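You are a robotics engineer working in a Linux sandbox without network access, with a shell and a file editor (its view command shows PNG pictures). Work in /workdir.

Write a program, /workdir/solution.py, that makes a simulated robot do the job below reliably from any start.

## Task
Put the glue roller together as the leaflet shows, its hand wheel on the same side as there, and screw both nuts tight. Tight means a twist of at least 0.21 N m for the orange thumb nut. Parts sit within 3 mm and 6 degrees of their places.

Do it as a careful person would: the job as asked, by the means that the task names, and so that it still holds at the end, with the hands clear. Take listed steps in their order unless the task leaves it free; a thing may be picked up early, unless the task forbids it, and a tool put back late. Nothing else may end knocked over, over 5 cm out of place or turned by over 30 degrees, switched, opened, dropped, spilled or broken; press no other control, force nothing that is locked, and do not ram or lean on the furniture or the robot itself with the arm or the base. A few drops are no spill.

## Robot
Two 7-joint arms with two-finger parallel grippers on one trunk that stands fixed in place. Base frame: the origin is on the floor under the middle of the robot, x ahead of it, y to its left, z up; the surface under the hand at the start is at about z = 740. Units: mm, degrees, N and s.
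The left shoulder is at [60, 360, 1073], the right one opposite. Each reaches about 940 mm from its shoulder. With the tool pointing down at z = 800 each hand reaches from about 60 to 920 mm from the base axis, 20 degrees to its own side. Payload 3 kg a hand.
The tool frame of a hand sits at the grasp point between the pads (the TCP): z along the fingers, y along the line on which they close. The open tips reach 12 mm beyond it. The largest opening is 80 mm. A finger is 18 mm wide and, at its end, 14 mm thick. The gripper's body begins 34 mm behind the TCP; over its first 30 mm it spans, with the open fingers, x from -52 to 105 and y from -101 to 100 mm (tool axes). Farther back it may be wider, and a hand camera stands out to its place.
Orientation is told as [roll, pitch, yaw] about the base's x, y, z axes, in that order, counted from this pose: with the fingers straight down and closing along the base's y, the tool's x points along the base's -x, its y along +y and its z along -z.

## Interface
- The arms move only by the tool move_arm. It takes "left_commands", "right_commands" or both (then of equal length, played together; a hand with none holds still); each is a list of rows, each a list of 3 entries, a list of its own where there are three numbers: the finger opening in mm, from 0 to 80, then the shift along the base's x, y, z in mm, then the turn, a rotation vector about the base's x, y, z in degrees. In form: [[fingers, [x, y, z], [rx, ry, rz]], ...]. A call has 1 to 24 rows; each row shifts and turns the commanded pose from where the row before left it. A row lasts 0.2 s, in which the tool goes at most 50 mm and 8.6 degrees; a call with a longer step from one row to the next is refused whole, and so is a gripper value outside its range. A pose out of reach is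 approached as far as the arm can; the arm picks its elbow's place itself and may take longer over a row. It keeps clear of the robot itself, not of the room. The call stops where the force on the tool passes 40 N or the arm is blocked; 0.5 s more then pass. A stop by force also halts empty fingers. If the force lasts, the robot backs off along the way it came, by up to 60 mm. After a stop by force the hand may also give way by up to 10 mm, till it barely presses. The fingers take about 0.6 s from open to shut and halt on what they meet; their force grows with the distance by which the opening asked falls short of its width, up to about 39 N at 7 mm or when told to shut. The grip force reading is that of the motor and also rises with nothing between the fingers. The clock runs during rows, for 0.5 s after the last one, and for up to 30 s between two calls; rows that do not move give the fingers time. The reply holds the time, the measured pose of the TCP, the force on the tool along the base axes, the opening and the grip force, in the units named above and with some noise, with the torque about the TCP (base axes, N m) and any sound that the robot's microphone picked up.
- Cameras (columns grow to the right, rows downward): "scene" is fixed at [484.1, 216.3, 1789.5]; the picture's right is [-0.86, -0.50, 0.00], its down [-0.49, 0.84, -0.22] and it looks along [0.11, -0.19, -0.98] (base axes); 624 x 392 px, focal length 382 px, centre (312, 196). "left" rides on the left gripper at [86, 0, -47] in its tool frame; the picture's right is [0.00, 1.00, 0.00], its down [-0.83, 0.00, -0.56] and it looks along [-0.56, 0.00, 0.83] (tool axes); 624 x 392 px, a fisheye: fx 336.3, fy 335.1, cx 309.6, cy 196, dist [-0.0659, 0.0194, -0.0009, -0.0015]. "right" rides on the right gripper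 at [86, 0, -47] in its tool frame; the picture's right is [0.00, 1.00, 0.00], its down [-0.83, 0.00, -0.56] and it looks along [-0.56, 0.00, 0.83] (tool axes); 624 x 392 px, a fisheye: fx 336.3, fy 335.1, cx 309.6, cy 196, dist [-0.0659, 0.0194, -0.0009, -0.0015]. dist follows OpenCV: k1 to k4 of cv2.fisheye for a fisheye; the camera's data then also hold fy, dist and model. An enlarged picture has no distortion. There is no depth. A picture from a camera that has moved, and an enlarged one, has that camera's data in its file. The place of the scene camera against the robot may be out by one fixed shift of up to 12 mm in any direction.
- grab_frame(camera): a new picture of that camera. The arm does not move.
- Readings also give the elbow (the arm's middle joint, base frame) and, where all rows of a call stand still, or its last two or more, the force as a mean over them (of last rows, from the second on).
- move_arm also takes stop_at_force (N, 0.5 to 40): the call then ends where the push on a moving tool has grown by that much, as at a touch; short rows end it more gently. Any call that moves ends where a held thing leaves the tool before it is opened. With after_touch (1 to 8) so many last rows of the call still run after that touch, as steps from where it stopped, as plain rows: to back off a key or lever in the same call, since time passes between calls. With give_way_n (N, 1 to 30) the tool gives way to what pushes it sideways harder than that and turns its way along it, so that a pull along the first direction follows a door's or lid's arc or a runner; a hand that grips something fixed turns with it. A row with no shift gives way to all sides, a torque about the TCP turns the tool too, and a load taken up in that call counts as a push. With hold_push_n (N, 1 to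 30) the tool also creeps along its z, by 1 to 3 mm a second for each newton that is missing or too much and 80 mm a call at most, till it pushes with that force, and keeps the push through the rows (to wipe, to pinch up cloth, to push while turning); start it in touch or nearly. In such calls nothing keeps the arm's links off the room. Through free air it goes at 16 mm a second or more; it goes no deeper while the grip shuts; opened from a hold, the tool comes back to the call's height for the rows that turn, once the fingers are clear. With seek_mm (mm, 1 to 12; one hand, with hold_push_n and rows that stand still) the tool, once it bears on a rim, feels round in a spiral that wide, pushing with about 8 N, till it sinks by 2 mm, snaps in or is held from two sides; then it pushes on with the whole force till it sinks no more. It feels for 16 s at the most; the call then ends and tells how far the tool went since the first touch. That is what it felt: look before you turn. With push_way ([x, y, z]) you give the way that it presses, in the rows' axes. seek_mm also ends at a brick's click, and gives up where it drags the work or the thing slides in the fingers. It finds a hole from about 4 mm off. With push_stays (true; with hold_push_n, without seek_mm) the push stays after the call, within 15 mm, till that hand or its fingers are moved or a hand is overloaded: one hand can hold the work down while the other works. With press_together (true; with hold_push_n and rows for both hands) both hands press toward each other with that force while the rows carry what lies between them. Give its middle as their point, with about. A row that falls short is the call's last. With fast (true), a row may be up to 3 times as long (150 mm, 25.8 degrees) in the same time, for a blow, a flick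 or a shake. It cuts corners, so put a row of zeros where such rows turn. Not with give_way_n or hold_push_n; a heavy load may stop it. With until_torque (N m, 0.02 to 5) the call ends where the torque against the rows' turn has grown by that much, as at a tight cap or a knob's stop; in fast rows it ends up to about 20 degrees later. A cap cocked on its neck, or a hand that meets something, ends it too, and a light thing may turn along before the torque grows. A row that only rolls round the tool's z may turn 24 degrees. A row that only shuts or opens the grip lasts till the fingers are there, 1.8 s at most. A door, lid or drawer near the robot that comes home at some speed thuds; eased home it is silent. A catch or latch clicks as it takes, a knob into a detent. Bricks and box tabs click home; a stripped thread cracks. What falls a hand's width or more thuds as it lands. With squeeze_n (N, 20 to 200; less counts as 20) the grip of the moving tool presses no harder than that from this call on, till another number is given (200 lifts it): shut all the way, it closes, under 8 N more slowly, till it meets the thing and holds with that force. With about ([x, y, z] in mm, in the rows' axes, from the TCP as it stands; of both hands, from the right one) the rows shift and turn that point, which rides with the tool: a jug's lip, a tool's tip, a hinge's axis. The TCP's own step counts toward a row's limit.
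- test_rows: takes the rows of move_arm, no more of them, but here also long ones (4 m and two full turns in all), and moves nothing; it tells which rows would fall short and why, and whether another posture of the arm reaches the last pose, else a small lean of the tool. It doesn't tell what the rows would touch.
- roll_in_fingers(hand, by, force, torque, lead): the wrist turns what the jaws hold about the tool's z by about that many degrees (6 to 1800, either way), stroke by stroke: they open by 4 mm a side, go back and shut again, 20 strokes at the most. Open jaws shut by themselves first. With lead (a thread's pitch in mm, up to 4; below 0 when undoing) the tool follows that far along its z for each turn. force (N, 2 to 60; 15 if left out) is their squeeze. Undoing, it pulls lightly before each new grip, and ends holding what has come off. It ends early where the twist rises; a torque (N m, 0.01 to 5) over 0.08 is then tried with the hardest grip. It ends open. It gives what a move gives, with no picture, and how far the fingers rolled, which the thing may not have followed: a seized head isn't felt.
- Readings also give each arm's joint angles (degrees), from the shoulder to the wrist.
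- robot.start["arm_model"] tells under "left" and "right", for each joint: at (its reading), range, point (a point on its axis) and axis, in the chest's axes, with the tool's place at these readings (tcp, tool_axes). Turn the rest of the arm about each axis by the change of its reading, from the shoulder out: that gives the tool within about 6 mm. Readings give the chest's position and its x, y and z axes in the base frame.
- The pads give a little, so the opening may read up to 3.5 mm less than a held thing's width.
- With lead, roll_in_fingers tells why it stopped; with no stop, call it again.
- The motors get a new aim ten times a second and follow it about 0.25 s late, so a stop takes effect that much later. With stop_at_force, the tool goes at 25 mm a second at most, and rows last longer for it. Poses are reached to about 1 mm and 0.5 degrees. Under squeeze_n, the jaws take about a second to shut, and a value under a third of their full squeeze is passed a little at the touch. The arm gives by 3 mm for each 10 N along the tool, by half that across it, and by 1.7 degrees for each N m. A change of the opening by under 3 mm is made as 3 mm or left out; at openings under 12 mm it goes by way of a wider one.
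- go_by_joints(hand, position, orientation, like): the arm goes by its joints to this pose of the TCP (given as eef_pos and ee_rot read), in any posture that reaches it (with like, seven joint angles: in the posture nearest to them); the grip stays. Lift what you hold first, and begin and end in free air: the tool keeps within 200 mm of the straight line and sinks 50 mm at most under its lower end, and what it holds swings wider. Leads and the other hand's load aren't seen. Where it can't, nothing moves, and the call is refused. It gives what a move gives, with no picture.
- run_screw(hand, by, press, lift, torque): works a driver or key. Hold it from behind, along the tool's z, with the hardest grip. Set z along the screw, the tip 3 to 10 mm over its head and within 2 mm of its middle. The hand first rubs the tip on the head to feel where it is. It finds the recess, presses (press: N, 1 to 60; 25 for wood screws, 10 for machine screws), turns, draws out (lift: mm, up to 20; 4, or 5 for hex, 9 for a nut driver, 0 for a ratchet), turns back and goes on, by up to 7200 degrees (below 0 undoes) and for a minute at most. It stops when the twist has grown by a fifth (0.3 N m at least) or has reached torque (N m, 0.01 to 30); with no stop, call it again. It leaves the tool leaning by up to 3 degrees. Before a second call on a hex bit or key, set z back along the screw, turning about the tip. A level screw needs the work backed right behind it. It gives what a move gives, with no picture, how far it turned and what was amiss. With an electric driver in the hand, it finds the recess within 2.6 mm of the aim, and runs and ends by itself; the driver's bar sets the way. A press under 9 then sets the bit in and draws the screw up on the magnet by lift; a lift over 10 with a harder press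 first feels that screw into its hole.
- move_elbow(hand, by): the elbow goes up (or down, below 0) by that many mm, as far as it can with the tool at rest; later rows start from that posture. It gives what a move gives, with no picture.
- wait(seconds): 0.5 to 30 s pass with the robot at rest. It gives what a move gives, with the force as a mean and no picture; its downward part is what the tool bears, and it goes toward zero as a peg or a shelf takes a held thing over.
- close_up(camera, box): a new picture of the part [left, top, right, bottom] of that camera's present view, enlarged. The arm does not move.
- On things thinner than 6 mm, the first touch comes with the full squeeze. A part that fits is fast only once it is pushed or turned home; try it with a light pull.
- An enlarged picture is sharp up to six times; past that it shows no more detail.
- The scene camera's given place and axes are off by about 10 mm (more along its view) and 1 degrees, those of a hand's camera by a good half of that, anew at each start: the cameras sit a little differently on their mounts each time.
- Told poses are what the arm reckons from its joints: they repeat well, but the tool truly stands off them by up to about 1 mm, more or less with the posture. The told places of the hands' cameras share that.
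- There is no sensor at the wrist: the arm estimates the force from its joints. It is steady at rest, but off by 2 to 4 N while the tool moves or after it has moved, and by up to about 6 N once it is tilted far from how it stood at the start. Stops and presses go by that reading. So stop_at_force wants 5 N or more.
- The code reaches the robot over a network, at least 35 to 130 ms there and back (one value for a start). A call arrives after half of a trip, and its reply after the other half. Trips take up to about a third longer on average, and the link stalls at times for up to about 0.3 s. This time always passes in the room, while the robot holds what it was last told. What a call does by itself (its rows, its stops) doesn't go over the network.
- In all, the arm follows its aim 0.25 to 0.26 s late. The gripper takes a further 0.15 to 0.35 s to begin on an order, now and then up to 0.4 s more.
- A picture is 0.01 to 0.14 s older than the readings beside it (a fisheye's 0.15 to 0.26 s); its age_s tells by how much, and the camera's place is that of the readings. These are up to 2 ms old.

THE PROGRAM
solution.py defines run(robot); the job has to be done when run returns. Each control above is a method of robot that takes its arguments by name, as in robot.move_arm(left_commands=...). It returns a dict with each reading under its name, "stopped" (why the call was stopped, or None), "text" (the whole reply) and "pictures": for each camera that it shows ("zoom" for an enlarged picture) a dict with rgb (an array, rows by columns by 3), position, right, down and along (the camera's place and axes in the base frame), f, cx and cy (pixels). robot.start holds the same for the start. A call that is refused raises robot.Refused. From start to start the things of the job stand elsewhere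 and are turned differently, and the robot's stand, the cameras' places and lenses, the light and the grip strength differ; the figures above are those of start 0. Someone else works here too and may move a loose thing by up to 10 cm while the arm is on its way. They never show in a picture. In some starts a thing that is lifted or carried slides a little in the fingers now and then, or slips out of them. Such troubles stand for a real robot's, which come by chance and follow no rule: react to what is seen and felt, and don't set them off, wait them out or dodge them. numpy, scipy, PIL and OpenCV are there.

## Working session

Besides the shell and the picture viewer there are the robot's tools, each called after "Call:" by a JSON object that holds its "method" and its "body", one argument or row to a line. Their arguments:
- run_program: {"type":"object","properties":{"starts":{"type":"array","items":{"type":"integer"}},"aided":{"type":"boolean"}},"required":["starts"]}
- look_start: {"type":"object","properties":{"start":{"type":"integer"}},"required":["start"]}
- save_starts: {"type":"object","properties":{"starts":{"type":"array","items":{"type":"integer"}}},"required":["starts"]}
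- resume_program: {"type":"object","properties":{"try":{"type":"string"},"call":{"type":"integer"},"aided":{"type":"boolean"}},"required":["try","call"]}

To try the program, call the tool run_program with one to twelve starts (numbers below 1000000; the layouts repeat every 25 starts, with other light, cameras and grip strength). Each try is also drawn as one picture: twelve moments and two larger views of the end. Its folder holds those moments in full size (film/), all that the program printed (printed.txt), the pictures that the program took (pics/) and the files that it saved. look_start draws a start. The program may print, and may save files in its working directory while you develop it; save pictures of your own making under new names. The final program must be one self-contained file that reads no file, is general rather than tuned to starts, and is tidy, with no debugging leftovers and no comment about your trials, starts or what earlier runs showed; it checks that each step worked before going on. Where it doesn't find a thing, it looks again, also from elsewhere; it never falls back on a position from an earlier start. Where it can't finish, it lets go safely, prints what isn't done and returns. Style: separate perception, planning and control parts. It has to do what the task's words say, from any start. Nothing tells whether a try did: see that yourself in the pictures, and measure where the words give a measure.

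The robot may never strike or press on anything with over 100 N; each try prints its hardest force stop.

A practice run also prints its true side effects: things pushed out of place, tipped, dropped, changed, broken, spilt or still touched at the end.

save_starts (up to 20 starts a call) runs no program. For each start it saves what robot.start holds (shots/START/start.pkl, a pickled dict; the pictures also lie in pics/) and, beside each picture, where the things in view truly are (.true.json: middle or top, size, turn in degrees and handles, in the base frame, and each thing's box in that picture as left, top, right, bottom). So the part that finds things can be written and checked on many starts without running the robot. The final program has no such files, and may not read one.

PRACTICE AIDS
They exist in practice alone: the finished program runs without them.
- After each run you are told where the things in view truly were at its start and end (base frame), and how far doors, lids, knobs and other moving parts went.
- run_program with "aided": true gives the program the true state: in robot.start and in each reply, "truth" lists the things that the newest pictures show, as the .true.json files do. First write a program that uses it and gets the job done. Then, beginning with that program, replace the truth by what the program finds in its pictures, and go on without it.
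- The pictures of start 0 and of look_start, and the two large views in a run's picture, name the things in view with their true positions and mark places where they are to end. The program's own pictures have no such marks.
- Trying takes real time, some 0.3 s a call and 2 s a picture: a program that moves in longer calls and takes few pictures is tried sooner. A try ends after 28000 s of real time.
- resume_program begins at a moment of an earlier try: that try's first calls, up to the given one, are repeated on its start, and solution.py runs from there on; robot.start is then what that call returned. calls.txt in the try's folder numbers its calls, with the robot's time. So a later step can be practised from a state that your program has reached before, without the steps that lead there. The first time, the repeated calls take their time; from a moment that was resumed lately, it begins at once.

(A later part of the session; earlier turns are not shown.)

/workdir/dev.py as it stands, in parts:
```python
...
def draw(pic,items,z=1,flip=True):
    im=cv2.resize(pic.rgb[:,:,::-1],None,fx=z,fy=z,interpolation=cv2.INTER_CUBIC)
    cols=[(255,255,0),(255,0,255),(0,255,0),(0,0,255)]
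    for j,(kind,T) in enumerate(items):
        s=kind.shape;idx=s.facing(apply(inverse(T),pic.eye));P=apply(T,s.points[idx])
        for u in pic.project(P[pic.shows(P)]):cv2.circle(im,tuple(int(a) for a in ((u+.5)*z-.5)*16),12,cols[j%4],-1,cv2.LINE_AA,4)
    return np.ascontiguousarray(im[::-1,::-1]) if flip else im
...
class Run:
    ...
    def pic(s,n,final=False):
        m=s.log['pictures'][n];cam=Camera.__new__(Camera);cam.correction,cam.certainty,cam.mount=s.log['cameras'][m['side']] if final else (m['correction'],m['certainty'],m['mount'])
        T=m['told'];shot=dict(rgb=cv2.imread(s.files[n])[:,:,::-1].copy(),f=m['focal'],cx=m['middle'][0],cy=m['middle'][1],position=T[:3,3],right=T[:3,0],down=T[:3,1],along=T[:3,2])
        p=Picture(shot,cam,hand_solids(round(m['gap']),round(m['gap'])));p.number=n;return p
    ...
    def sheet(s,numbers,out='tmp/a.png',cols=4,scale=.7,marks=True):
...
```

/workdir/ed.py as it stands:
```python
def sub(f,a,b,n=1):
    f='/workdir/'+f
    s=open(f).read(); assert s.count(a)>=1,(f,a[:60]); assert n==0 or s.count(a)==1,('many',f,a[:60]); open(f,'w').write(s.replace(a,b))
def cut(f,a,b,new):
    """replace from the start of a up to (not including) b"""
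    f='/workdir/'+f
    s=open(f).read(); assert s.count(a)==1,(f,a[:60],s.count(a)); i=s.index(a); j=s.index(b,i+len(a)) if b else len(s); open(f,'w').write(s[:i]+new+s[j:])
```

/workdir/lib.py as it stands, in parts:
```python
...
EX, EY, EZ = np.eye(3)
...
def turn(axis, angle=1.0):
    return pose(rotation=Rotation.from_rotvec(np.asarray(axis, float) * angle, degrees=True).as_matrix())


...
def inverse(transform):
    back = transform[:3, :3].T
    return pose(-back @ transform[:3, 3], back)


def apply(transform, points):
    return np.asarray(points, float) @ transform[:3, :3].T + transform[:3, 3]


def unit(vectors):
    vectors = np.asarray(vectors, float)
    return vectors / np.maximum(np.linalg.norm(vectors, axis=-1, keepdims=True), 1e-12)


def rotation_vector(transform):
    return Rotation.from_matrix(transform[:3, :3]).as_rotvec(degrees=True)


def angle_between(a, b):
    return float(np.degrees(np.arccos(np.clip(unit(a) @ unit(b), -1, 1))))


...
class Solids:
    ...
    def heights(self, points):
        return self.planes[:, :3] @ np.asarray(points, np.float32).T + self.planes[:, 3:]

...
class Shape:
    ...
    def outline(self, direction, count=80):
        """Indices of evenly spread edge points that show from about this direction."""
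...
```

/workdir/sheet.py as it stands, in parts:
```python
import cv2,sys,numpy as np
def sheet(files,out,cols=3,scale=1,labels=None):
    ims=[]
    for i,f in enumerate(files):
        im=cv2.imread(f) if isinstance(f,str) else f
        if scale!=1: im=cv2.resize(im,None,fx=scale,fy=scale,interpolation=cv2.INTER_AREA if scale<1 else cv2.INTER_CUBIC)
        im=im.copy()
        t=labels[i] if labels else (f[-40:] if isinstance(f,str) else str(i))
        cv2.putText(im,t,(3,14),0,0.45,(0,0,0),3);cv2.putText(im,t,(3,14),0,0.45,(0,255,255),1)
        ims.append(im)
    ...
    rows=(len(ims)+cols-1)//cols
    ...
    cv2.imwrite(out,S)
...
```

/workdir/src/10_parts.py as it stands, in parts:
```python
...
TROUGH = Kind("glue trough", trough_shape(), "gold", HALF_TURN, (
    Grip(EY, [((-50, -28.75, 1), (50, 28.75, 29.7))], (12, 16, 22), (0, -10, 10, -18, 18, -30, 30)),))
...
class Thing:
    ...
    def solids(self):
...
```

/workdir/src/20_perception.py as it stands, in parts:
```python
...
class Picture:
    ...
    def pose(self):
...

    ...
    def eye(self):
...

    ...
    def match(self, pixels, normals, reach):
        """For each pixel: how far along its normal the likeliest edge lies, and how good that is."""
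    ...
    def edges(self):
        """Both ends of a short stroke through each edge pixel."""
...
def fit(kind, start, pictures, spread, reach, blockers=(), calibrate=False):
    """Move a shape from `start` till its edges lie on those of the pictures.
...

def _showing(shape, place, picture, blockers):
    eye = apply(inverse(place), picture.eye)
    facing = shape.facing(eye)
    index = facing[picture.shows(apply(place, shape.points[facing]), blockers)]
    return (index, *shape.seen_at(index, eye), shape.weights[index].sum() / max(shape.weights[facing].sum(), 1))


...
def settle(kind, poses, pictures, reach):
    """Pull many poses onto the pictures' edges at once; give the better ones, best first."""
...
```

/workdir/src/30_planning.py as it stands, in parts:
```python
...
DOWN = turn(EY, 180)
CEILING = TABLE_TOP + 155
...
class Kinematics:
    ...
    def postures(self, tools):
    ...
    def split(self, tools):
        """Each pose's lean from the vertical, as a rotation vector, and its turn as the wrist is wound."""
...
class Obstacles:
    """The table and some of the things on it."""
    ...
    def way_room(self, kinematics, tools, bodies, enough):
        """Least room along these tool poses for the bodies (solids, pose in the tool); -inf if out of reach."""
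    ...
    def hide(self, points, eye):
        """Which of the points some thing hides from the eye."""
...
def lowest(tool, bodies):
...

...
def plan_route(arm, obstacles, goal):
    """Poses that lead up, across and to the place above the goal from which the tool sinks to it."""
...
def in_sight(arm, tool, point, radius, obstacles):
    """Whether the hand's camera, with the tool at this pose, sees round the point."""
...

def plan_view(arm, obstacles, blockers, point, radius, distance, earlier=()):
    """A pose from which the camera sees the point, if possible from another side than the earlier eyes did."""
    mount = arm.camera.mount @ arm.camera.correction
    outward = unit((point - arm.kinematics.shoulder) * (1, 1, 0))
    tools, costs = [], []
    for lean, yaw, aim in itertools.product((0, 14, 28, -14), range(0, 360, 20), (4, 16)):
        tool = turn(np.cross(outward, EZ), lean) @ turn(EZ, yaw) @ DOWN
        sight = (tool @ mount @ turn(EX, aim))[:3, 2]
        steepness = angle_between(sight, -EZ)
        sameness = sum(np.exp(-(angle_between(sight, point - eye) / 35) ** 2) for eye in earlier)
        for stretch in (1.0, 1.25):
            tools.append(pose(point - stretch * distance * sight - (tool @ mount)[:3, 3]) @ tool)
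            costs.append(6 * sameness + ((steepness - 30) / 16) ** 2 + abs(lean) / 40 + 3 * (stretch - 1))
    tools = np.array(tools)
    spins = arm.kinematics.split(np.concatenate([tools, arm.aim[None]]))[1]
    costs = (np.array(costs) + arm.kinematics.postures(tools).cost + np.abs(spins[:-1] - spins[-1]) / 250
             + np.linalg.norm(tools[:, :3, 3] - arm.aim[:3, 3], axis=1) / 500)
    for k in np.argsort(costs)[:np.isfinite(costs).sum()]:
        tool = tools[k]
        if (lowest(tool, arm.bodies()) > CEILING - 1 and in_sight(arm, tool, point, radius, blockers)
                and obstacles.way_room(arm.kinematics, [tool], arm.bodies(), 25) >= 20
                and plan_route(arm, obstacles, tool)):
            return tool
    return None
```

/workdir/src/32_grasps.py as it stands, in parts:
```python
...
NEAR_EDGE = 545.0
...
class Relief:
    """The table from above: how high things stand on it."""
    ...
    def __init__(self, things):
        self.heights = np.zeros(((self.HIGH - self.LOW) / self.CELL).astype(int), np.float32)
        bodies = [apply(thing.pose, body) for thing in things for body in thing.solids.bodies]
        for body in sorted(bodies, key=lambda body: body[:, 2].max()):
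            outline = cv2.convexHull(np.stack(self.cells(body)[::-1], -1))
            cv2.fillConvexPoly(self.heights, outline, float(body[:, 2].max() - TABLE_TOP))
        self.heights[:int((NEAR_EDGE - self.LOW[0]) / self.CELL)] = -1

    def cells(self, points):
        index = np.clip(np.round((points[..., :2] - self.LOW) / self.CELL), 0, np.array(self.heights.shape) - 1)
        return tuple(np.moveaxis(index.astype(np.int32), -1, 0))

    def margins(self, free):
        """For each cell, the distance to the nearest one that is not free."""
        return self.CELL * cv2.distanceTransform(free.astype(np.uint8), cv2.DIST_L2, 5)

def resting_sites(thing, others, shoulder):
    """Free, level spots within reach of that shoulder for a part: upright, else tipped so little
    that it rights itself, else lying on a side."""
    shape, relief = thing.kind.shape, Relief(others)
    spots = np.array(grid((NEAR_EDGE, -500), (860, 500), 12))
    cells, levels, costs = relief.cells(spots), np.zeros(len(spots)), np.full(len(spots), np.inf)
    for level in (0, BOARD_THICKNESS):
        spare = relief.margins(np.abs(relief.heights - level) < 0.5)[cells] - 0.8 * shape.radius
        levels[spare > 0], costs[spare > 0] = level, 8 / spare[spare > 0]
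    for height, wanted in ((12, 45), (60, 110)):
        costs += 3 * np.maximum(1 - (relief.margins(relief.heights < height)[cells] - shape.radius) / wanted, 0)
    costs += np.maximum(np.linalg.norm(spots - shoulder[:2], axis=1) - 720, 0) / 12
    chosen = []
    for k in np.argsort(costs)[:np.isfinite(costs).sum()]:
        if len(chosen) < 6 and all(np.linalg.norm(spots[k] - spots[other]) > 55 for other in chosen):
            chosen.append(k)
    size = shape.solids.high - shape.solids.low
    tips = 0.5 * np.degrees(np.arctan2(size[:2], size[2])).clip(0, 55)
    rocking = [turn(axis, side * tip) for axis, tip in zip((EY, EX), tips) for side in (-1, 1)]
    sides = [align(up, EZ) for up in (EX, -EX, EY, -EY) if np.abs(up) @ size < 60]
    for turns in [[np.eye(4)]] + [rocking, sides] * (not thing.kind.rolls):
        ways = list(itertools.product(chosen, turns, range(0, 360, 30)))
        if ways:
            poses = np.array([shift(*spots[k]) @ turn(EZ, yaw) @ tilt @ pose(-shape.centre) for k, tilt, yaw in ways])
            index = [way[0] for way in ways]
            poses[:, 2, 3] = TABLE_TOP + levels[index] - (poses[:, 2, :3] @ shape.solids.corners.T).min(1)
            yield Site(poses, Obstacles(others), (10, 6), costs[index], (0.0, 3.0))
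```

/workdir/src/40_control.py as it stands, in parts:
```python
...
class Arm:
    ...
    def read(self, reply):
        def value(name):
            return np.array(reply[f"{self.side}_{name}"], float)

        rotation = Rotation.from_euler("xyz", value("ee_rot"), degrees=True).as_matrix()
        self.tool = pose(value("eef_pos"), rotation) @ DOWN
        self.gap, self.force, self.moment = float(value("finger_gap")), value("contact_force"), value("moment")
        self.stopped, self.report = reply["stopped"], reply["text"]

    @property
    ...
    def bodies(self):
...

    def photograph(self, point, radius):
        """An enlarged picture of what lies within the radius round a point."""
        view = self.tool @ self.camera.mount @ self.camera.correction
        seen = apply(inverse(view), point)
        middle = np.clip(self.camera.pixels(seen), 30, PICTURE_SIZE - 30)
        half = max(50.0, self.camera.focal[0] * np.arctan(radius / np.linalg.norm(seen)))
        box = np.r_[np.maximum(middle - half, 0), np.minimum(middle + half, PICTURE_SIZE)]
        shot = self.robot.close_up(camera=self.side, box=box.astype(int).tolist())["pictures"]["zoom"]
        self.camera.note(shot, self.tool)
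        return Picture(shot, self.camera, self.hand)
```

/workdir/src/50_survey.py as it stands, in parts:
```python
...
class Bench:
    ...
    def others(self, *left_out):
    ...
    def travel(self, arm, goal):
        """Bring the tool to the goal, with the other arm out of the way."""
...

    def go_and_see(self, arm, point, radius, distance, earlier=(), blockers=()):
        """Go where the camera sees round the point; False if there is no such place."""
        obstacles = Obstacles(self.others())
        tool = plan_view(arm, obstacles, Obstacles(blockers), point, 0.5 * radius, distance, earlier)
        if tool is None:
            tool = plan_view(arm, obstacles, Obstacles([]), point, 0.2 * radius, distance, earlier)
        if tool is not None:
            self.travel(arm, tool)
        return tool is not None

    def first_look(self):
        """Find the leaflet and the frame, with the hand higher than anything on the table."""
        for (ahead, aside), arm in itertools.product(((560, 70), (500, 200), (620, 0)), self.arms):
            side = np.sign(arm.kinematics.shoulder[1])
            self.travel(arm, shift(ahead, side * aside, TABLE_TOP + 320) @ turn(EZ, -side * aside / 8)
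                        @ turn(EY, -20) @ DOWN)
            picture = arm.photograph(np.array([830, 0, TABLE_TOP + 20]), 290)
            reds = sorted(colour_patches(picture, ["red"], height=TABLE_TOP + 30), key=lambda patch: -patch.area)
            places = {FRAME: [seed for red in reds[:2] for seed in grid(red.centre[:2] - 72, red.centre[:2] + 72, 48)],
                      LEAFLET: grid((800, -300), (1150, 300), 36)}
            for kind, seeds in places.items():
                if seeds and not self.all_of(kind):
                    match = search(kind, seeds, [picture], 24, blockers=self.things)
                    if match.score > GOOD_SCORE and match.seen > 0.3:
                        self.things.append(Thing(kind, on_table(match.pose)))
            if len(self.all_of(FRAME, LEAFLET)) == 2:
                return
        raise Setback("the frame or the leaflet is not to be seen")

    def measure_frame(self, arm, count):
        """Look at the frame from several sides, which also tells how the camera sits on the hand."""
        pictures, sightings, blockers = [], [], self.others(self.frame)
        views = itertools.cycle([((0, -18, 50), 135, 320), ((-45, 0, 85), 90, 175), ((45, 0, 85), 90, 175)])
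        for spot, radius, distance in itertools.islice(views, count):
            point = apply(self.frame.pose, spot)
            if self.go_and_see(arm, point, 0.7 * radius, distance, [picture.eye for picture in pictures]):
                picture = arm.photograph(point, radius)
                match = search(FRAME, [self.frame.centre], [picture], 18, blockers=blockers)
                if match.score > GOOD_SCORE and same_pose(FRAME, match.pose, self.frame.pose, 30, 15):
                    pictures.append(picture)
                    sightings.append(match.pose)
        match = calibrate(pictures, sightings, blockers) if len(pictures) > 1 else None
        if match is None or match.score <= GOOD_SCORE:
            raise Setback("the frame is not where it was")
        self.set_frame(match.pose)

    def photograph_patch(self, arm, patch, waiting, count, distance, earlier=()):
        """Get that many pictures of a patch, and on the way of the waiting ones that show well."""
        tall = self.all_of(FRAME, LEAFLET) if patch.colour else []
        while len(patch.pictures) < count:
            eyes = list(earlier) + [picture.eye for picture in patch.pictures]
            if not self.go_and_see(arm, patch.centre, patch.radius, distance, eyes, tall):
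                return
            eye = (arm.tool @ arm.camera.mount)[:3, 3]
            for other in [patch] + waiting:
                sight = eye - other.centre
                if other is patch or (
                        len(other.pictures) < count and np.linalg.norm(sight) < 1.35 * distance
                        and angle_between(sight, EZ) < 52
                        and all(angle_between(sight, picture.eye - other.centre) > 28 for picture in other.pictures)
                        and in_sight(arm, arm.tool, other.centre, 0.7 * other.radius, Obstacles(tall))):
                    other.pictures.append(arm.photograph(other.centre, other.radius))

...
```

```bash
cd /workdir && sed -n 1,60p runs/017*/moves.txt | sed 's/  */ /g' | cut -c1-220; cat > tmp/t.py <<'E'
from dev import *
r=Run('017')
ims=[]
for n in (4,5,6,7):
    e=[e for e in r.events if n in e['pictures'] and e.get('kind')=='glue trough'][0]
    ims.append(draw(r.pic(n),[(TROUGH,e['pose'])],z=1.3))
sheet(ims,'tmp/a.png',2,1.0,list('4567'))
E
./py tmp/t.py
```

```text
90 l 1 [0 0 0] [0 0 0] open 30 {} | at [788.2 305.3 964.5] lag [-0.4 -0. 0. ] [-0.2 0.5 0.3] F [ 0.7 -0.7 1.3] M [-0.13 -0.07 -0.08] gap 29.7 
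91 l 13 [ -38.1 -271.4 -57.2] [ 0.1 -0.5 -23.8] open 30 {} | at [749.6 34.2 906.9] lag [-0.5 0.3 -0.4] [ 0.3 -0.1 0.1] F [ 0.1 -0.8 1.1] M [ 0.02 -0.15 0.09] gap 29.7 
92 l 4 [ 0. 0. -19.2] [-0. -0. -0.] open 30 {'stop_at_force': 12.0} | at [749.8 34.4 888.5] lag [-0.3 0.5 0.4] [ 0.3 -0.1 0.1] F [0.6 0.2 2.2] M [-0.23 -0.13 0.18] gap 29.7 
94 l 4 [ -2.9 -0.4 -15.1] [-0.2 0.2 0.2] open 30 {'stop_at_force': 12.0} | at [747.1 33.4 872.8] lag [ 0.4 -0.3 -0.3] [-0.1 0.2 -0.3] F [0.5 2. 2.9] M [-0.36 -0.02 0.19] gap 29.7 
95 l 5 [ 0. 0. -21.] [ 0. -0. 0.] open 30 {'stop_at_force': 12.0} | at [747.1 33.7 851.8] lag [ 0.4 -0. -0.3] [-0.1 0.2 -0.2] F [0.9 0. 0.2] M [-0.19 0.07 -0.01] gap 29.7 
96 l 3 [ 0. 0. -4.] [0. 0. 0.] open 30 {'stop_at_force': 7} | at [747.5 33.7 848.1] lag [ 0.8 -0. -0. ] [-0.1 0.1 -0.2] F [0.6 0. 0.2] M [-0.18 0.02 0.06] gap 29.7 
97 l 1 [0 0 0] [0 0 0] open 0 {} | at [747.5 33.9 848.1] lag [ 0.8 0.2 -0. ] [-0.1 0.1 -0.3] F [0.3 0.8 0.3] M [-0.25 -0.03 0.08] gap 11.9 
98 l 24 [-113.6 20.2 0. ] [ 0. 0. 31.] open 0 {'stop_at_force': 32} | at [637. 54.2 848.1] lag [ 3.9 0.3 -0. ] [-0.1 -0.3 0.3] F [11.6 -4.6 1.5] M [0.11 0.01 0.39] gap 12.1 
99 l 1 [0 0 0] [0 0 0] open 30 {} | at [637. 54.1 848.1] lag [ 3.9 0.2 -0. ] [ 0. -0.2 0.4] F [ 1.3 -1.2 1.5] M [-0.04 0.08 0.07] gap 29.9 
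100 l 9 [ 0. 0. 40.] [0. 0. 0.] open 30 {'stop_at_force': 12.0} | at [633.7 54. 888.3] lag [0.6 0.1 0.2] [ 0. -0.2 -0.1] F [ 0.3 -0.7 0.1] M [-0.06 -0.04 -0.08] gap 29.9 
101 l 8 [ 99.9 -8.5 134. ] [-0. 0.2 12.2] open 30 {} | at [ 733. 44.9 1021.7] lag [-0.6 -0.6 -0.6] [-0.3 0.2 -0.3] F [-0.6 -0.8 2. ] M [-0.05 -0.28 -0.15] gap 29.9 
103 l 20 [-72.3 -7.6 -89.4] [ 0.5 0.2 140.3] open 30 {} | at [661.8 37.9 933.2] lag [1.1 0.6 0.9] [-0.1 -0. 0.2] F [0.3 1.1 2.7] M [-0.18 -0.14 -0.07] gap 29.9 
105 l 9 [ 47.6 -84.7 -0.9] [ 0.1 0.1 59.8] open 30 {} | at [708.4 -47.1 931.8] lag [-1. -0.3 -0.5] [ 0. 0.2 -0.2] F [ 0.4 -0.8 1.4] M [-0.15 -0.14 -0.09] gap 29.9 
107 l 1 [0 0 0] [0 0 0] open 76 {} | at [708.5 -46.8 931.9] lag [-0.9 0. -0.4] [ 0. 0.2 -0.1] F [ 0.6 -1.1 1.2] M [-0.15 -0.16 -0.05] gap 75.5 
108 l 24 [-75.7 338.2 -19.8] [ -15.1 -2.8 -165.6] open 76 {} | at [632.8 291.6 912.1] lag [ 13.1 -58.6 3.4] [ 4.3 2.2 28.3] F [ 0.9 -0.9 -0.1] M [-0.3 -0.08 0. ] gap 75.5 
109 l 4 [-13.1 58.8 -3.4] [ -4.4 -2.3 -28.5] open 76 {} | at [620. 349.1 908.1] lag [ 0.3 -1.1 -0.6] [-0.1 -0.1 -0.1] F [ 1. -0.8 1.4] M [ 0.01 -0.11 0.15] gap 75.5 
110 l 21 [ 0. 0. -100.6] [ 0. -0. -0.] open 76 {'stop_at_force': 12.0} | at [620. 349.4 807.8] lag [ 0.3 -0.8 -0.3] [-0. -0. 0.1] F [1.3 0.5 1.2] M [-0.17 -0.09 -0.02] gap 75.5 
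112 l 3 [ 1.2 1.3 -14.6] [ 0. 0. -0.1] open 76 {'stop_at_force': 12.0} | at [621.1 350.7 793.8] lag [0.6 0.4 0.6] [-0. -0. -0.4] F [0.8 0.1 1.9] M [-0.03 0.18 0.02] gap 75.5 
113 l 5 [ 0. 0. -21.] [0. 0. 0.] open 76 {'stop_at_force': 12.0} | at [620.8 351.1 772.1] lag [ 0.3 0.8 -0.1] [-0. -0. -0.4] F [-0.7 0.5 2. ] M [-0.23 -0.07 0.19] gap 75.5 
114 l 3 [ 0. 0. -4.] [ 0. -0. 0.] open 76 {'stop_at_force': 7} | at [620.9 351.7 768.3] lag [0.4 1.4 0.1] [-0. -0. -0.4] F [-0.2 0.6 2.1] M [-0.15 -0.08 0.25] gap 75.5 
115 l 1 [0 0 0] [0 0 0] open 0 {} | at [620.9 351.6 768.3] lag [0.4 1.3 0.1] [-0. -0. -0.4] F [0. 0.5 2.1] M [-0.14 -0.05 0.24] gap 57.6 
116 l 3 [0. 0. 5.] [0. 0. 0.] open 0 {} | at [620.5 351.1 773. ] lag [-0. 0.8 -0.2] [-0. -0. -0.4] F [-0.2 0.7 0.7] M [-0.12 -0.29 0.13] gap 57.6 
117 l 4 [ 0. 0. 35.] [0. 0. 0.] open 0 {} | at [620.9 351.7 808.5] lag [0.4 1.4 0.3] [-0. -0. -0.4] F [ 0.9 0.1 -0.8] M [-0.21 -0.16 0.02] gap 57.6 
119 l 19 [ 68.9 -349.1 106.4] [ 0.4 -1.8 73.7] open 0 {} | at [690.3 2.2 915.2] lag [ 0.5 -0.4 0.3] [-0. 0. 0.1] F [ 1.5 -0.1 0.5] M [-0.19 0.16 0.06] gap 57.6 
121 l 2 [0.8 0. 0. ] [-1. -0.5 -0.3] open 0 {} | at [691. 2.7 914.8] lag [ 0.4 0.1 -0.1] [0. 0.1 0.4] F [1.4 0. 0.2] M [-0.13 -0.04 -0.07] gap 57.6 
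122 l 24 [ 0. 0. -118.8] [0. 0. 0.] open 0 {'stop_at_force': 12.0} | at [691.1 2.5 795.7] lag [ 0.5 -0.1 19.4] [0. 0.1 0.4] F [ 1.3 -0.3 2.2] M [ 0.04 0.07 -0.11] gap 57.6 
123 l 4 [ 0. 0. -19.8] [0. 0. 0.] open 0 {'stop_at_force': 12.0} | at [691.1 2.3 775.9] lag [ 0.5 -0.3 -0.4] [0. 0.1 0.4] F [1.3 0.2 1.4] M [-0.13 -0.05 0.08] gap 57.6 
125 l 7 [ 0. 0. -6.8] [0. 0. 0.] open 0 {'stop_at_force': 6} | at [691.3 2. 772.7] lag [ 0.7 -0.6 3.2] [-0.5 -0.2 0.4] F [0.5 0.3 6.1] M [-0.38 -0.15 0.05] gap 57.6 
126 l 1 [0 0 0] [0 0 0] open 68 {} | at [691.3 1.8 772.7] lag [ 0.7 -0.8 3.2] [-0.6 -0.3 0.3] F [ 1.4 -0.1 1.9] M [-0.1 -0.07 0.07] gap 67.5 
127 l 9 [ 0. 0. 40.] [0. 0. 0.] open 68 {'stop_at_force': 12.0} | at [690.9 2.3 809.8] lag [ 0.3 -0.3 0.3] [-0.3 0.1 0.3] F [ 0.1 0.1 -0.1] M [-0.03 -0.14 -0.17] gap 67.5 
129 r 1 [0 0 0] [0 0 0] open 37 {} | at [ 450.1 -520.3 1049.5] lag [ 0.1 -0.2 -0.5] [ 0. -0.2 0.1] F [ 0.4 1. -0.4] M [-0.11 0. -0.07] gap 37.2 
130 l 24 [-210.7 452.9 222.6] [ 5.8 9.4 53.7] open 68 {} | at [ 479.9 454.8 1032.4] lag [ 29.8 -65.1 -17.6] [-1.1 -0.4 -8.2] F [ 1.6 -1.5 1.1] M [-0.05 0.04 0.2 ] gap 67.5 
131 l 3 [-30.1 64.7 17.6] [1.2 0.7 7.7] open 68 {} | at [ 449.4 520.3 1049.4] lag [-0.7 0.4 -0.6] [ 0.3 -0. -0.1] F [ 1.4 -1.4 0.9] M [ 0.19 -0.12 0.04] gap 67.5 
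132 r 17 [ 240.4 273. -142.2] [-0.1 0.2 29.5] open 37 {} | at [ 690.7 -247.3 908.1] lag [ 0.2 -0. 0.8] [-0.1 -0.2 0. ] F [-0.2 1. -1.5] M [-0.21 0.02 -0.06] gap 37.2 
133 r 20 [ 0. 0. -99.3] [ 0. -0. -0.] open 37 {'stop_at_force': 12.0} | at [ 690.5 -247.1 808.1] lag [-0. 0.2 0.1] [-0. -0.1 0. ] F [ 0.9 1.8 -0.9] M [-0.26 0.25 -0.15] gap 37.2 
135 r 4 [ -1. 1.1 -15.3] [0. 0.2 0.1] open 37 {'stop_at_force': 12.0} | at [ 690.2 -246.7 793. ] lag [ 0.1 -0.6 0. ] [-0. -0.1 -0.2] F [1.1 1.1 0.5] M [-0.09 0.25 -0.11] gap 37.2 
136 r 5 [ 0. 0. -21.] [0. 0. 0.] open 37 {'stop_at_force': 12.0} | at [ 689.9 -246.3 772.3] lag [-0.2 -0.2 0.3] [-0. -0.1 -0.2] F [0.2 1. 0. ] M [-0.23 0.12 -0.02] gap 37.2 
137 r 3 [ 0. 0. -4.] [0. 0. 0.] open 37 {'stop_at_force': 7} | at [ 690. -246.4 768.1] lag [-0.1 -0.3 0.1] [-0. -0.1 -0.2] F [ 0.2 0.7 -0.6] M [-0.18 0.06 -0.1 ] gap 37.2 
138 r 1 [0 0 0] [0 0 0] open 0 {} | at [ 690. -246.4 768. ] lag [-0.1 -0.3 0. ] [ 0.3 0.3 -0.2] F [ 0.2 1.3 -0.7] M [-0.25 0.11 -0.09] gap 18.7 
139 r 3 [0. 0. 5.] [0. 0. 0.] open 0 {} | at [ 690.5 -246.4 772.9] lag [ 0.4 -0.3 -0.1] [ 0.3 0.3 -0.2] F [-0.3 1.2 -2.4] M [-0.22 0.12 -0.17] gap 18.7 
140 r 4 [ 0. 0. 35.] [0. 0. 0.] open 0 {} | at [ 690.1 -246.1 808.2] lag [0. 0. 0.2] [ 0.3 0.3 -0.2] F [ 0.7 0.1 -1.2] M [ 0. 0.15 -0.12] gap 18.7 
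142 r 24 [-33.4 256.7 107.3] [ -0.1 -0.8 148.4] open 0 {} | at [656.6 10.2 915.2] lag [ 6.6 -51.7 -0.2] [ 0.4 -0.1 -29.8] F [ 1.1 1.5 -1.3] M [-0.22 0.06 -0.09] gap 18.7 
143 r 4 [-6.7 51.3 -0.1] [-0.1 -0.1 29.7] open 0 {} | at [649.6 61.6 915. ] lag [-0.4 -0.3 -0.4] [ 0.2 0. -0. ] F [ 0.3 0.5 -1.2] M [-0.01 0.06 -0.09] gap 18.7 
145 r 2 [ 1.9 -0.7 0. ] [-0.3 0.2 0.7] open 0 {} | at [651.9 61.4 915.3] lag [ 0. 0.2 -0.1] [0.2 0.2 0. ] F [ 0. 0.9 -1. ] M [-0.05 0.05 -0.05] gap 18.7 
146 r 8 [ 0. 0. -39.4] [ 0. 0. -0.] open 0 {'stop_at_force': 12.0} | at [652. 61.3 876.3] lag [0.1 0.1 0.3] [0.2 0.2 0. ] F [-0.2 1.5 -1.6] M [-0.23 0.03 -0.02] gap 18.7 
148 r 2 [ 0. -0.6 2.8] [ 0.1 -0.3 0. ] open 0 {} | at [651.5 60.7 878.2] lag [-0.4 0.1 -0.6] [0.4 0.2 0. ] F [ 0.2 1. -2.3] M [-0.2 0.05 -0.11] gap 18.7 
149 r 1 [ 0. 0. -3.] [0. 0. 0.] open 0 {'stop_at_force': 12.0} | at [651.8 60.7 876.2] lag [-0.1 0.1 0.4] [0.4 0.2 0. ] F [ 0.1 0.9 -2.1] M [-0.16 -0.02 -0.15] gap 18.7 
151 r 2 [0.5 0.1 3.1] [-0.3 0.1 0. ] open 0 {} | at [652.3 60.7 879. ] lag [-0.1 -0. 0.1] [0.6 0.1 0. ] F [ 0. 0.4 -2.6] M [-0.1 0.1 -0.13] gap 18.7 
152 r 1 [ 0. 0. -3.] [0. 0. 0.] open 0 {'stop_at_force': 12.0} | at [652.4 60.9 875.8] lag [ 0. 0.2 -0.1] [0.6 0.1 0. ] F [-0.4 -0.3 -2.1] M [ 0. 0.02 -0.02] gap 18.7 
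154 r 2 [-0.4 -0.1 3.2] [-0.3 0.1 0. ] open 0 {} | at [652. 60.5 878.8] lag [ 0. -0.1 -0.3] [0.5 0.3 0.5] F [ 0.3 0.3 -1.5] M [-0.07 0.06 0. ] gap 18.7 
155 r 1 [ 0. 0. -3.] [ 0. 0. -0.] open 0 {'stop_at_force': 12.0} | at [652.1 60.5 876.1] lag [ 0.1 -0.1 0. ] [0.5 0.3 0.5] F [ 0.5 0.2 -1.6] M [-0.06 0.04 0.06] gap 18.7 
157 r 2 [0. 0.3 2.7] [ 0.2 -0.3 -0.4] open 0 {} | at [651.5 60.3 878.3] lag [-0.5 -0.6 -0.5] [ 0.4 -0.1 0.4] F [ 2. 0.8 -1.6] M [-0.19 0.24 -0.08] gap 18.7 
158 r 1 [ 0. 0. -3.] [ 0. -0. 0.] open 0 {'stop_at_force': 12.0} | at [651.7 60.2 876. ] lag [-0.3 -0.7 0.2] [ 0.4 -0.1 0.4] F [ 1.8 0.5 -1.4] M [-0.15 0.22 -0.02] gap 18.7 
160 r 8 [ 0. 0. -7.] [0. 0. 0.] open 0 {'stop_at_force': 6} | at [651.9 60.6 868.4] lag [-0.1 -0.3 -0.4] [ 0.4 -0.1 0.4] F [ 1.3 0.3 -1.6] M [-0.07 0.13 -0.06] gap 18.7 
161 r 9 [ 0. 0. -33.7] [0. 0. 0.] open 0 {'stop_at_force': 6} | at [651.7 60.9 835. ] lag [-0.3 -0. -0.1] [ 0.4 -0.2 0.3] F [ 1.6 2.5 -1.6] M [-0.09 -0.05 -0.05] gap 18.7 
162 r 3 [ 0. 0. -3.] [0. 0. 0.] open 0 {'stop_at_force': 6} | at [652.1 60.8 832.3] lag [ 0.1 -0.1 0.2] [ 0.4 -0.1 0.4] F [-0.3 1.3 -1.7] M [-0.06 -0.05 -0.03] gap 18.7 
163 r 1 [0 0 0] [0 0 0] open 29 {} | at [652.2 60.8 832.2] lag [ 0.2 -0.1 0.1] [ 0.4 -0.1 0.4] F [ 0. 1.1 -0.9] M [-0.04 -0.02 -0.04] gap 28.8 
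164 r 8 [-0.2 0.4 40. ] [0. 0. 0.] open 29 {'stop_at_force': 12.0} | at [651.7 60.6 871.9] lag [-0.1 -0.7 -0.2] [ 0.4 -0.1 0.4] F [-0.3 1.3 -0.5] M [-0.13 -0.03 -0.05] gap 28.8 
166 r 1 [0 0 0] [0 0 0] open 54 {} | at [651.6 60.7 871.7] lag [-0.2 -0.6 -0.4] [ 0.4 -0.1 0.4] F [ 0. 1.2 -0.7] M [-0.13 -0.01 -0.06] gap 53.9 
167 r 24 [ -66.9 -330. 39.1] [ -9.6 4.5 -158.8] open 54 {} | at [ 585.1 -269. 910.7] lag [15.7 75.4 2.2] [ 5.2 -0.5 35.4] F [0.7 1.4 1.1] M [-0.17 0.11 -0.1 ] gap 53.9 
```

View /workdir/tmp/a.png

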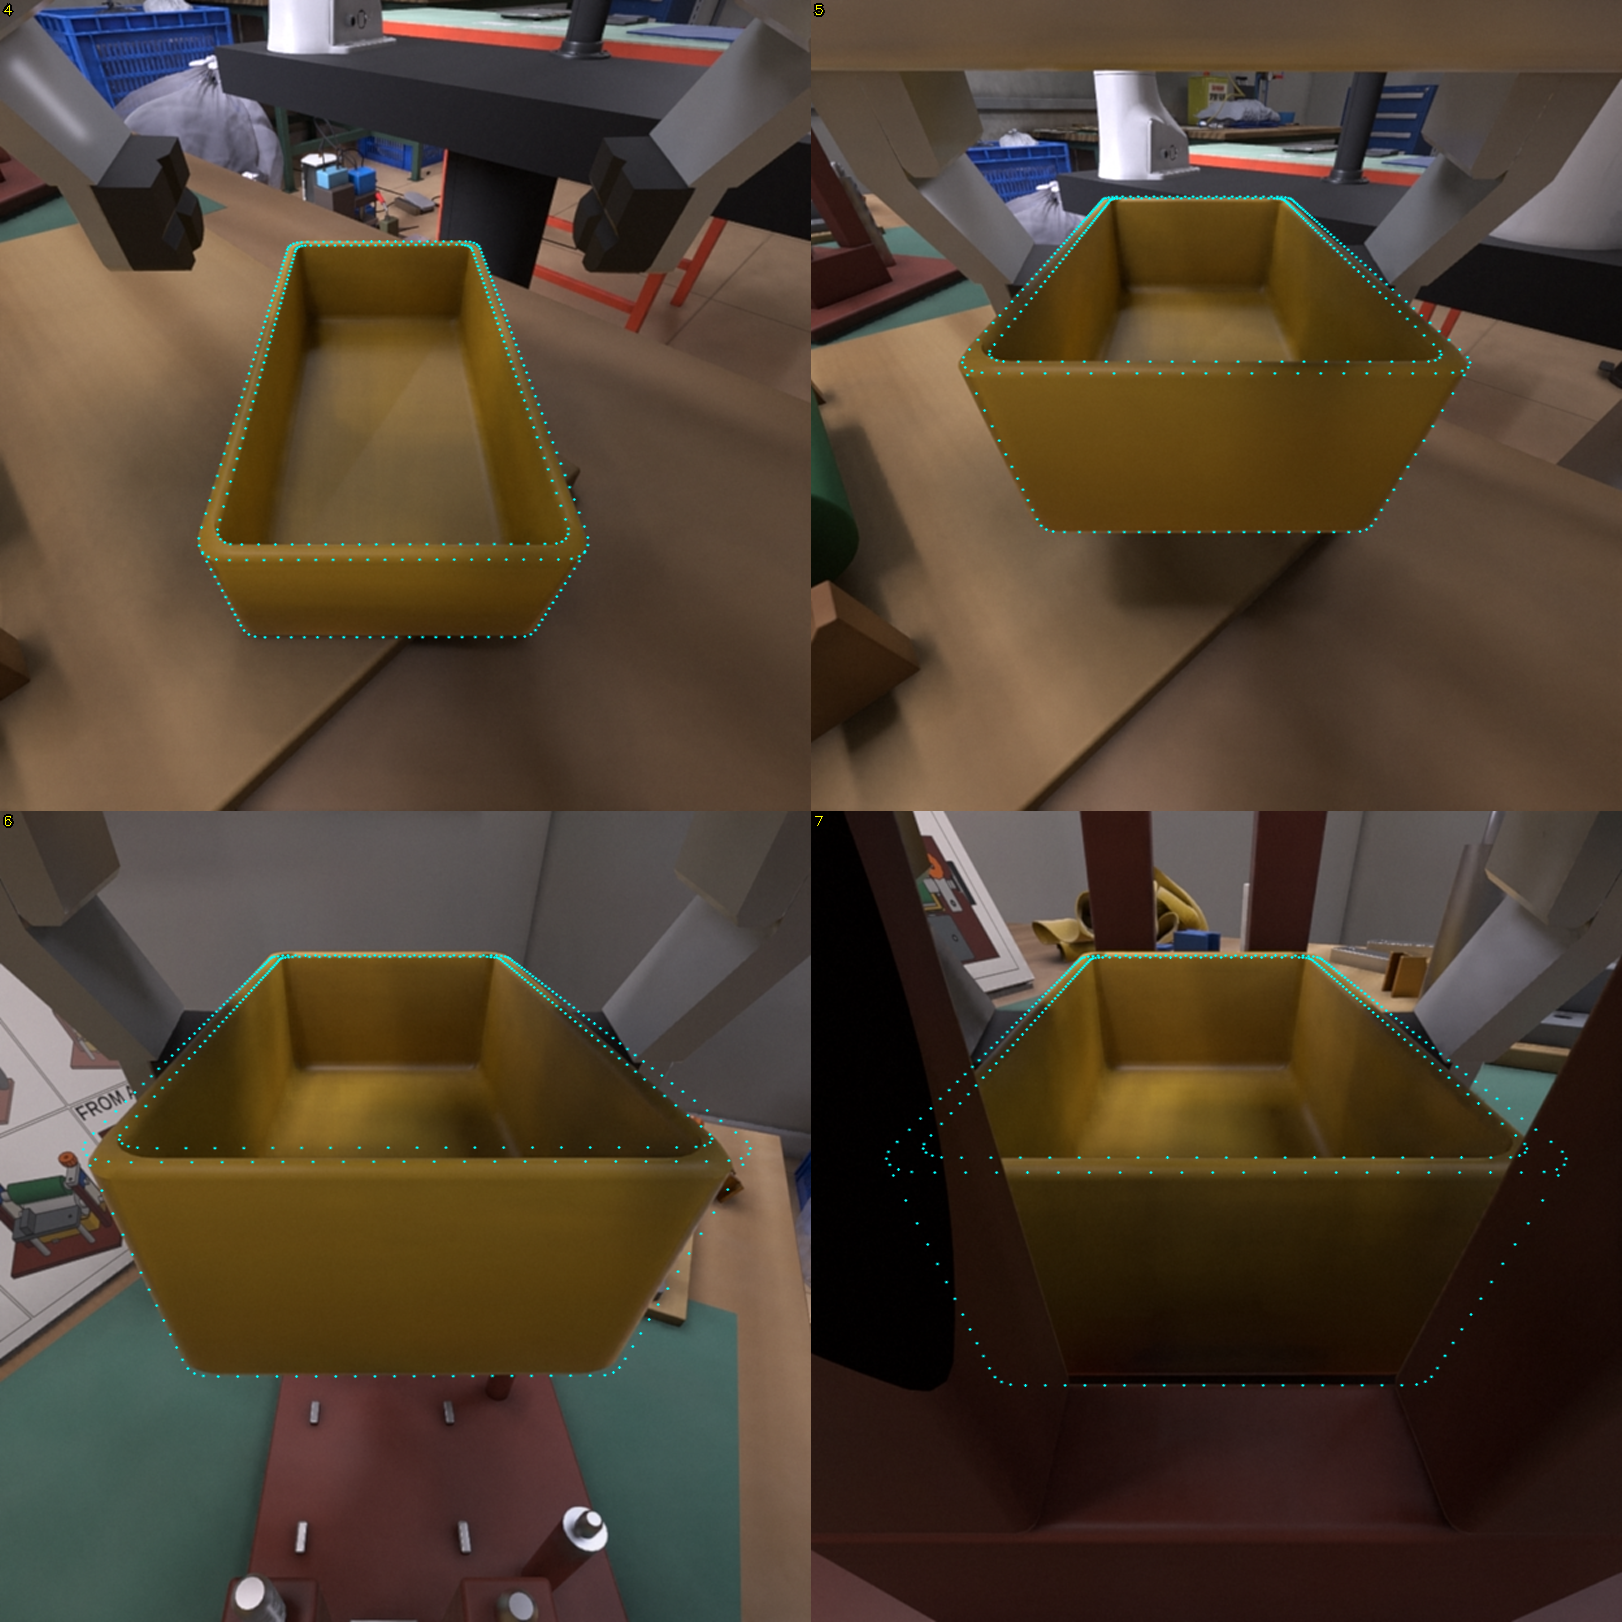

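```bash
cd /workdir && cat > tmp/t.py <<'E'
from dev import *
r=Run('017')
e=[e for e in r.events if 6 in e['pictures'] and e.get('kind')=='glue trough'][0]
p=r.pic(6)
spread=np.r_[2,2,2,.25,3,.25]
for reach in (0.3,0.6,1,1.5,2,3,4):
    m=fit(TROUGH,e['start'],[p],spread,reach)
    d=inverse(e['start'])@m.pose
    print(reach,round(m.score,2),d[:3,3],rotation_vector(d))
ims=[draw(p,[(TROUGH,e['start'])],z=1.5),draw(p,[(TROUGH,fit(TROUGH,e['start'],[p],spread,1).pose)],z=1.5)]
sheet(ims,'tmp/a.png',2,1.0,list('45'))
print(p.focal,p.middle,r.pic(5).focal,r.pic(5).middle)
E
./py tmp/t.py
```

```text
0.3 0.63 [-0.29  0.22  0.07] [-0.05  0.12  0.15]
0.6 0.63 [-0.38  0.29  0.11] [-0.04  0.13  0.23]
1 0.62 [-0.36  0.3   0.11] [-0.04  0.13  0.22]
1.5 0.55 [-0.7  -0.13 -0.25] [-0.18  0.7  -0.32]
2 0.57 [-0.7  -0.04 -0.24] [-0.16  0.69 -0.19]
3 0.55 [-0.67  0.23 -0.24] [-0.1   0.73  0.18]
4 0.47 [-1.39  0.01  0.3 ] [-0.06  1.25  0.16]
351.4 [333.4 240.2] 277.9 [334.6 253.7]
```

View /workdir/tmp/a.png

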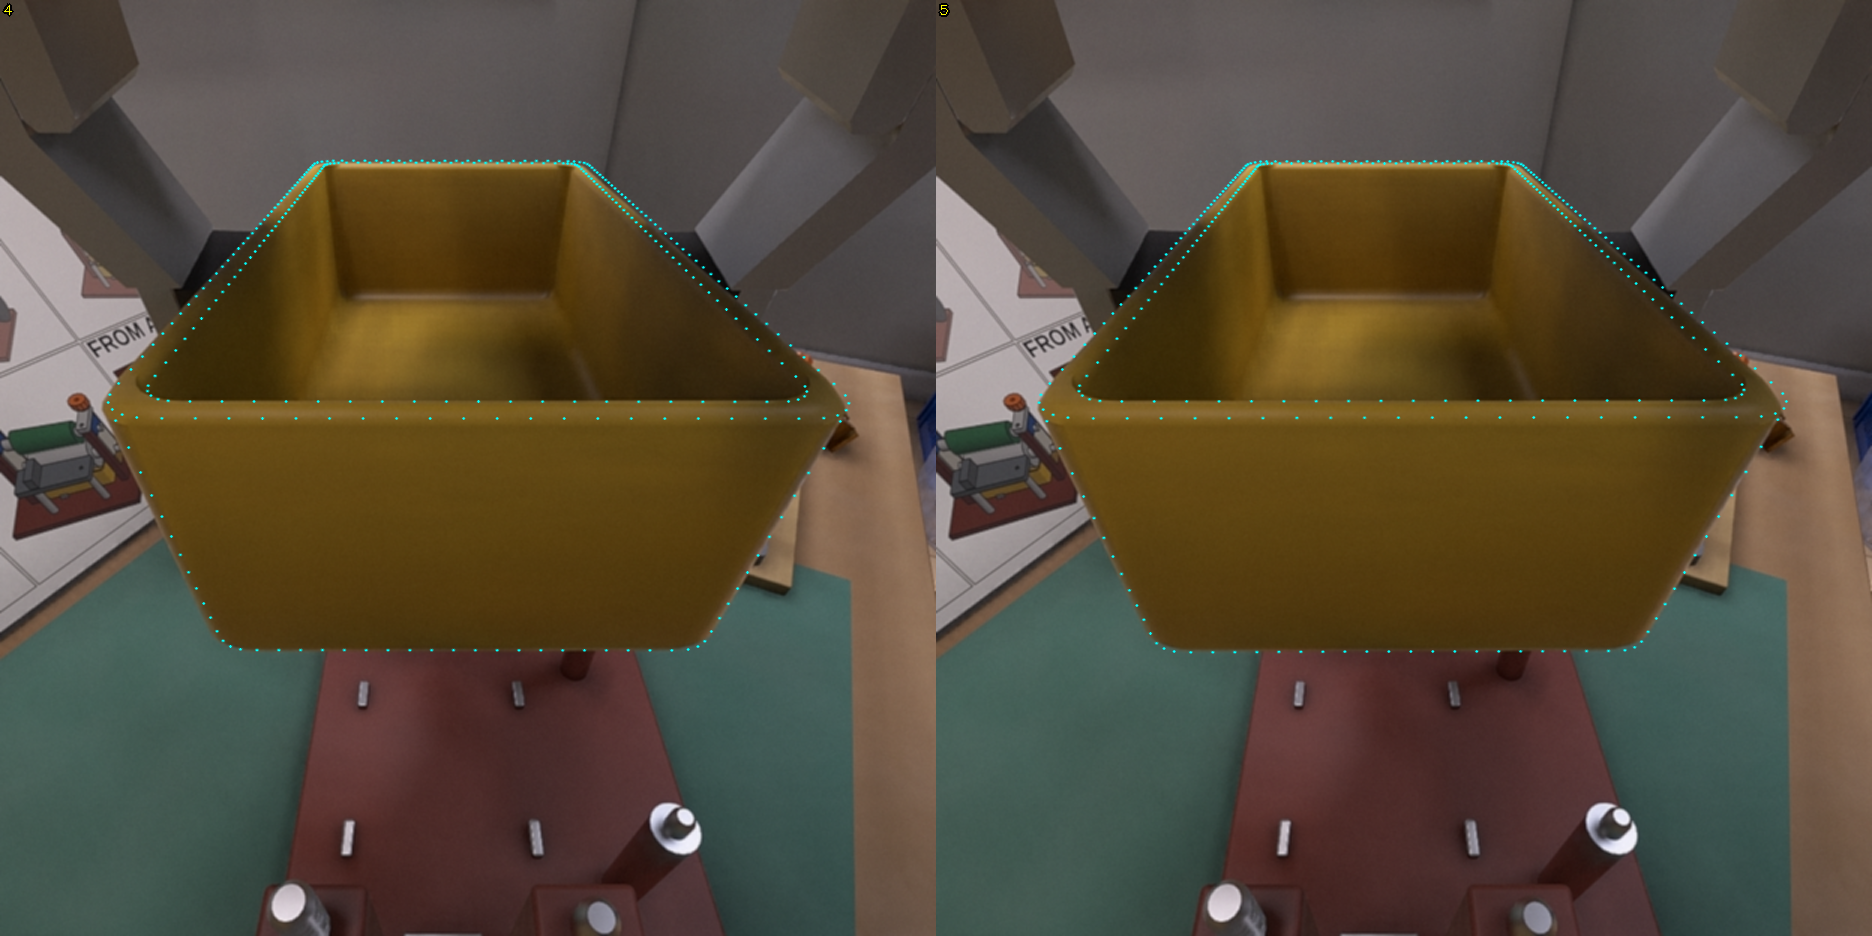

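```bash
cd /workdir && cat > tmp/e.py <<'E'
from ed import *
# perception: multi-start fit
sub('src/20_perception.py','''def _showing(shape, place, picture, blockers):''','''def best_fit(kind, starts, picture, spread, blockers, reaches=(0.8, 3.0)):
    """The best of the fits from several starts, each with a narrow and a wide search for edges."""
    matches = [fit(kind, start, [picture], spread, reach, blockers) for start in starts for reach in reaches]
    longest = max(match.length for match in matches)
    return max(matches, key=lambda match: match.score * min(match.length / max(longest, 1) + 0.3, 1))


def _showing(shape, place, picture, blockers):''')
# control: settle before pictures
sub('src/40_control.py','''        self.stopped, self.report = reply["stopped"], reply["text"]
''','''        self.stopped, self.report, self.steady = reply["stopped"], reply["text"], False
''')
sub('src/40_control.py','''    def photograph(self, point, radius):
        """An enlarged picture of what lies within the radius round a point."""
''','''    def settle(self):
        if not self.steady:
            self.read(self.robot.wait(seconds=0.5))
            self.steady = True

    def photograph(self, point, radius):
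        """An enlarged picture of what lies within the radius round a point."""
        self.settle()
''')
# planning: views of a thing that others partly hide
cut('src/30_planning.py','def plan_view(',None,'''def hidden_share(thing, obstacles, eye):
    shape = thing.kind.shape
    index = shape.outline(apply(inverse(thing.pose), eye) - shape.centre)
    return obstacles.hide(apply(thing.pose, shape.points[index]), eye).mean()


def sameness(point, earlier, eye):
    """How much a look at the point from this eye would repeat the earlier ones."""
    return sum(np.exp(-(angle_between(point - eye, point - other) / 35) ** 2) for other in earlier)


def plan_view(arm, obstacles, blockers, point, radius, distance, drawback):
    """A pose from which the camera sees the point; drawback tells what speaks against a place of the eye."""
    mount = arm.camera.mount @ arm.camera.correction
    outward = unit((point - arm.kinematics.shoulder) * (1, 1, 0))
    tools, costs = [], []
    for lean, yaw, aim in itertools.product((0, 14, 28, -14), range(0, 360, 20), (4, 16)):
        tool = turn(np.cross(outward, EZ), lean) @ turn(EZ, yaw) @ DOWN
        sight = (tool @ mount @ turn(EX, aim))[:3, 2]
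        cost = 6 * drawback(point - distance * sight) + ((angle_between(sight, -EZ) - 30) / 16) ** 2 + abs(lean) / 40
        for stretch in (1.0, 1.25):
            tools.append(pose(point - stretch * distance * sight - (tool @ mount)[:3, 3]) @ tool)
            costs.append(cost + 3 * (stretch - 1))
    tools = np.array(tools)
    spins = arm.kinematics.split(np.concatenate([tools, arm.aim[None]]))[1]
    costs = (np.array(costs) + arm.kinematics.postures(tools).cost + np.abs(spins[:-1] - spins[-1]) / 250
             + np.linalg.norm(tools[:, :3, 3] - arm.aim[:3, 3], axis=1) / 500)
    for k in np.argsort(costs)[:np.isfinite(costs).sum()]:
        tool = tools[k]
        if (lowest(tool, arm.bodies()) > CEILING - 1 and in_sight(arm, tool, point, radius, blockers)
                and obstacles.way_room(arm.kinematics, [tool], arm.bodies(), 25) >= 20
                and plan_route(arm, obstacles, tool)):
            return tool
    return None
''')
cut('src/50_survey.py','    def go_and_see(','    def first_look(','''    def go_and_see(self, arm, point, radius, distance, drawback, blockers=()):
        """Go where the camera sees round the point; False if there is no such place."""
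        obstacles = Obstacles(self.others())
        tool = plan_view(arm, obstacles, Obstacles(blockers), point, 0.5 * radius, distance, drawback)
        if tool is None:
            tool = plan_view(arm, obstacles, Obstacles([]), point, 0.2 * radius, distance, drawback)
        if tool is not None:
            self.travel(arm, tool)
        return tool is not None

''')
sub('src/50_survey.py','''            if self.go_and_see(arm, point, 0.7 * radius, distance, [picture.eye for picture in pictures]):
''','''            eyes = [picture.eye for picture in pictures]
            if self.go_and_see(arm, point, 0.7 * radius, distance, partial(sameness, point, eyes)):
''')
sub('src/50_survey.py','''            if not self.go_and_see(arm, patch.centre, patch.radius, distance, eyes, tall):
''','''            drawback = partial(sameness, patch.centre, eyes)
            if not self.go_and_see(arm, patch.centre, patch.radius, distance, drawback, tall):
''')
# resting places only where the table surely is
sub('src/32_grasps.py','''        self.heights[:int((NEAR_EDGE - self.LOW[0]) / self.CELL)] = -1
''','''        self.heights[:int((NEAR_EDGE - self.LOW[0]) / self.CELL)] = -1

    def keep_between(self, things):
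        """Trust the table's top only between these things, which stand on it."""
        corners = np.vstack([apply(thing.pose, thing.solids.corners) for thing in things])
        between = cv2.fillConvexPoly(np.zeros(self.heights.shape, np.uint8),
                                     cv2.convexHull(np.stack(self.cells(corners)[::-1], -1)), 1)
        self.heights[between == 0] = -1
''')
sub('src/32_grasps.py','''    shape, relief = thing.kind.shape, Relief(others)
''','''    shape, relief = thing.kind.shape, Relief(others)
    relief.keep_between([other for other in others if other.kind.stands])
''')
E
python3 tmp/e.py; grep -n "go_and_see\|plan_view" src/*.py
```

```text
src/30_planning.py:196:def plan_view(arm, obstacles, blockers, point, radius, distance, drawback):
src/50_survey.py:78:    def go_and_see(self, arm, point, radius, distance, drawback, blockers=()):
src/50_survey.py:81:        tool = plan_view(arm, obstacles, Obstacles(blockers), point, 0.5 * radius, distance, drawback)
src/50_survey.py:83:            tool = plan_view(arm, obstacles, Obstacles([]), point, 0.2 * radius, distance, drawback)
src/50_survey.py:114:            if self.go_and_see(arm, point, 0.7 * radius, distance, partial(sameness, point, eyes)):
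src/50_survey.py:131:            if not self.go_and_see(arm, patch.centre, patch.radius, distance, drawback, tall):
```

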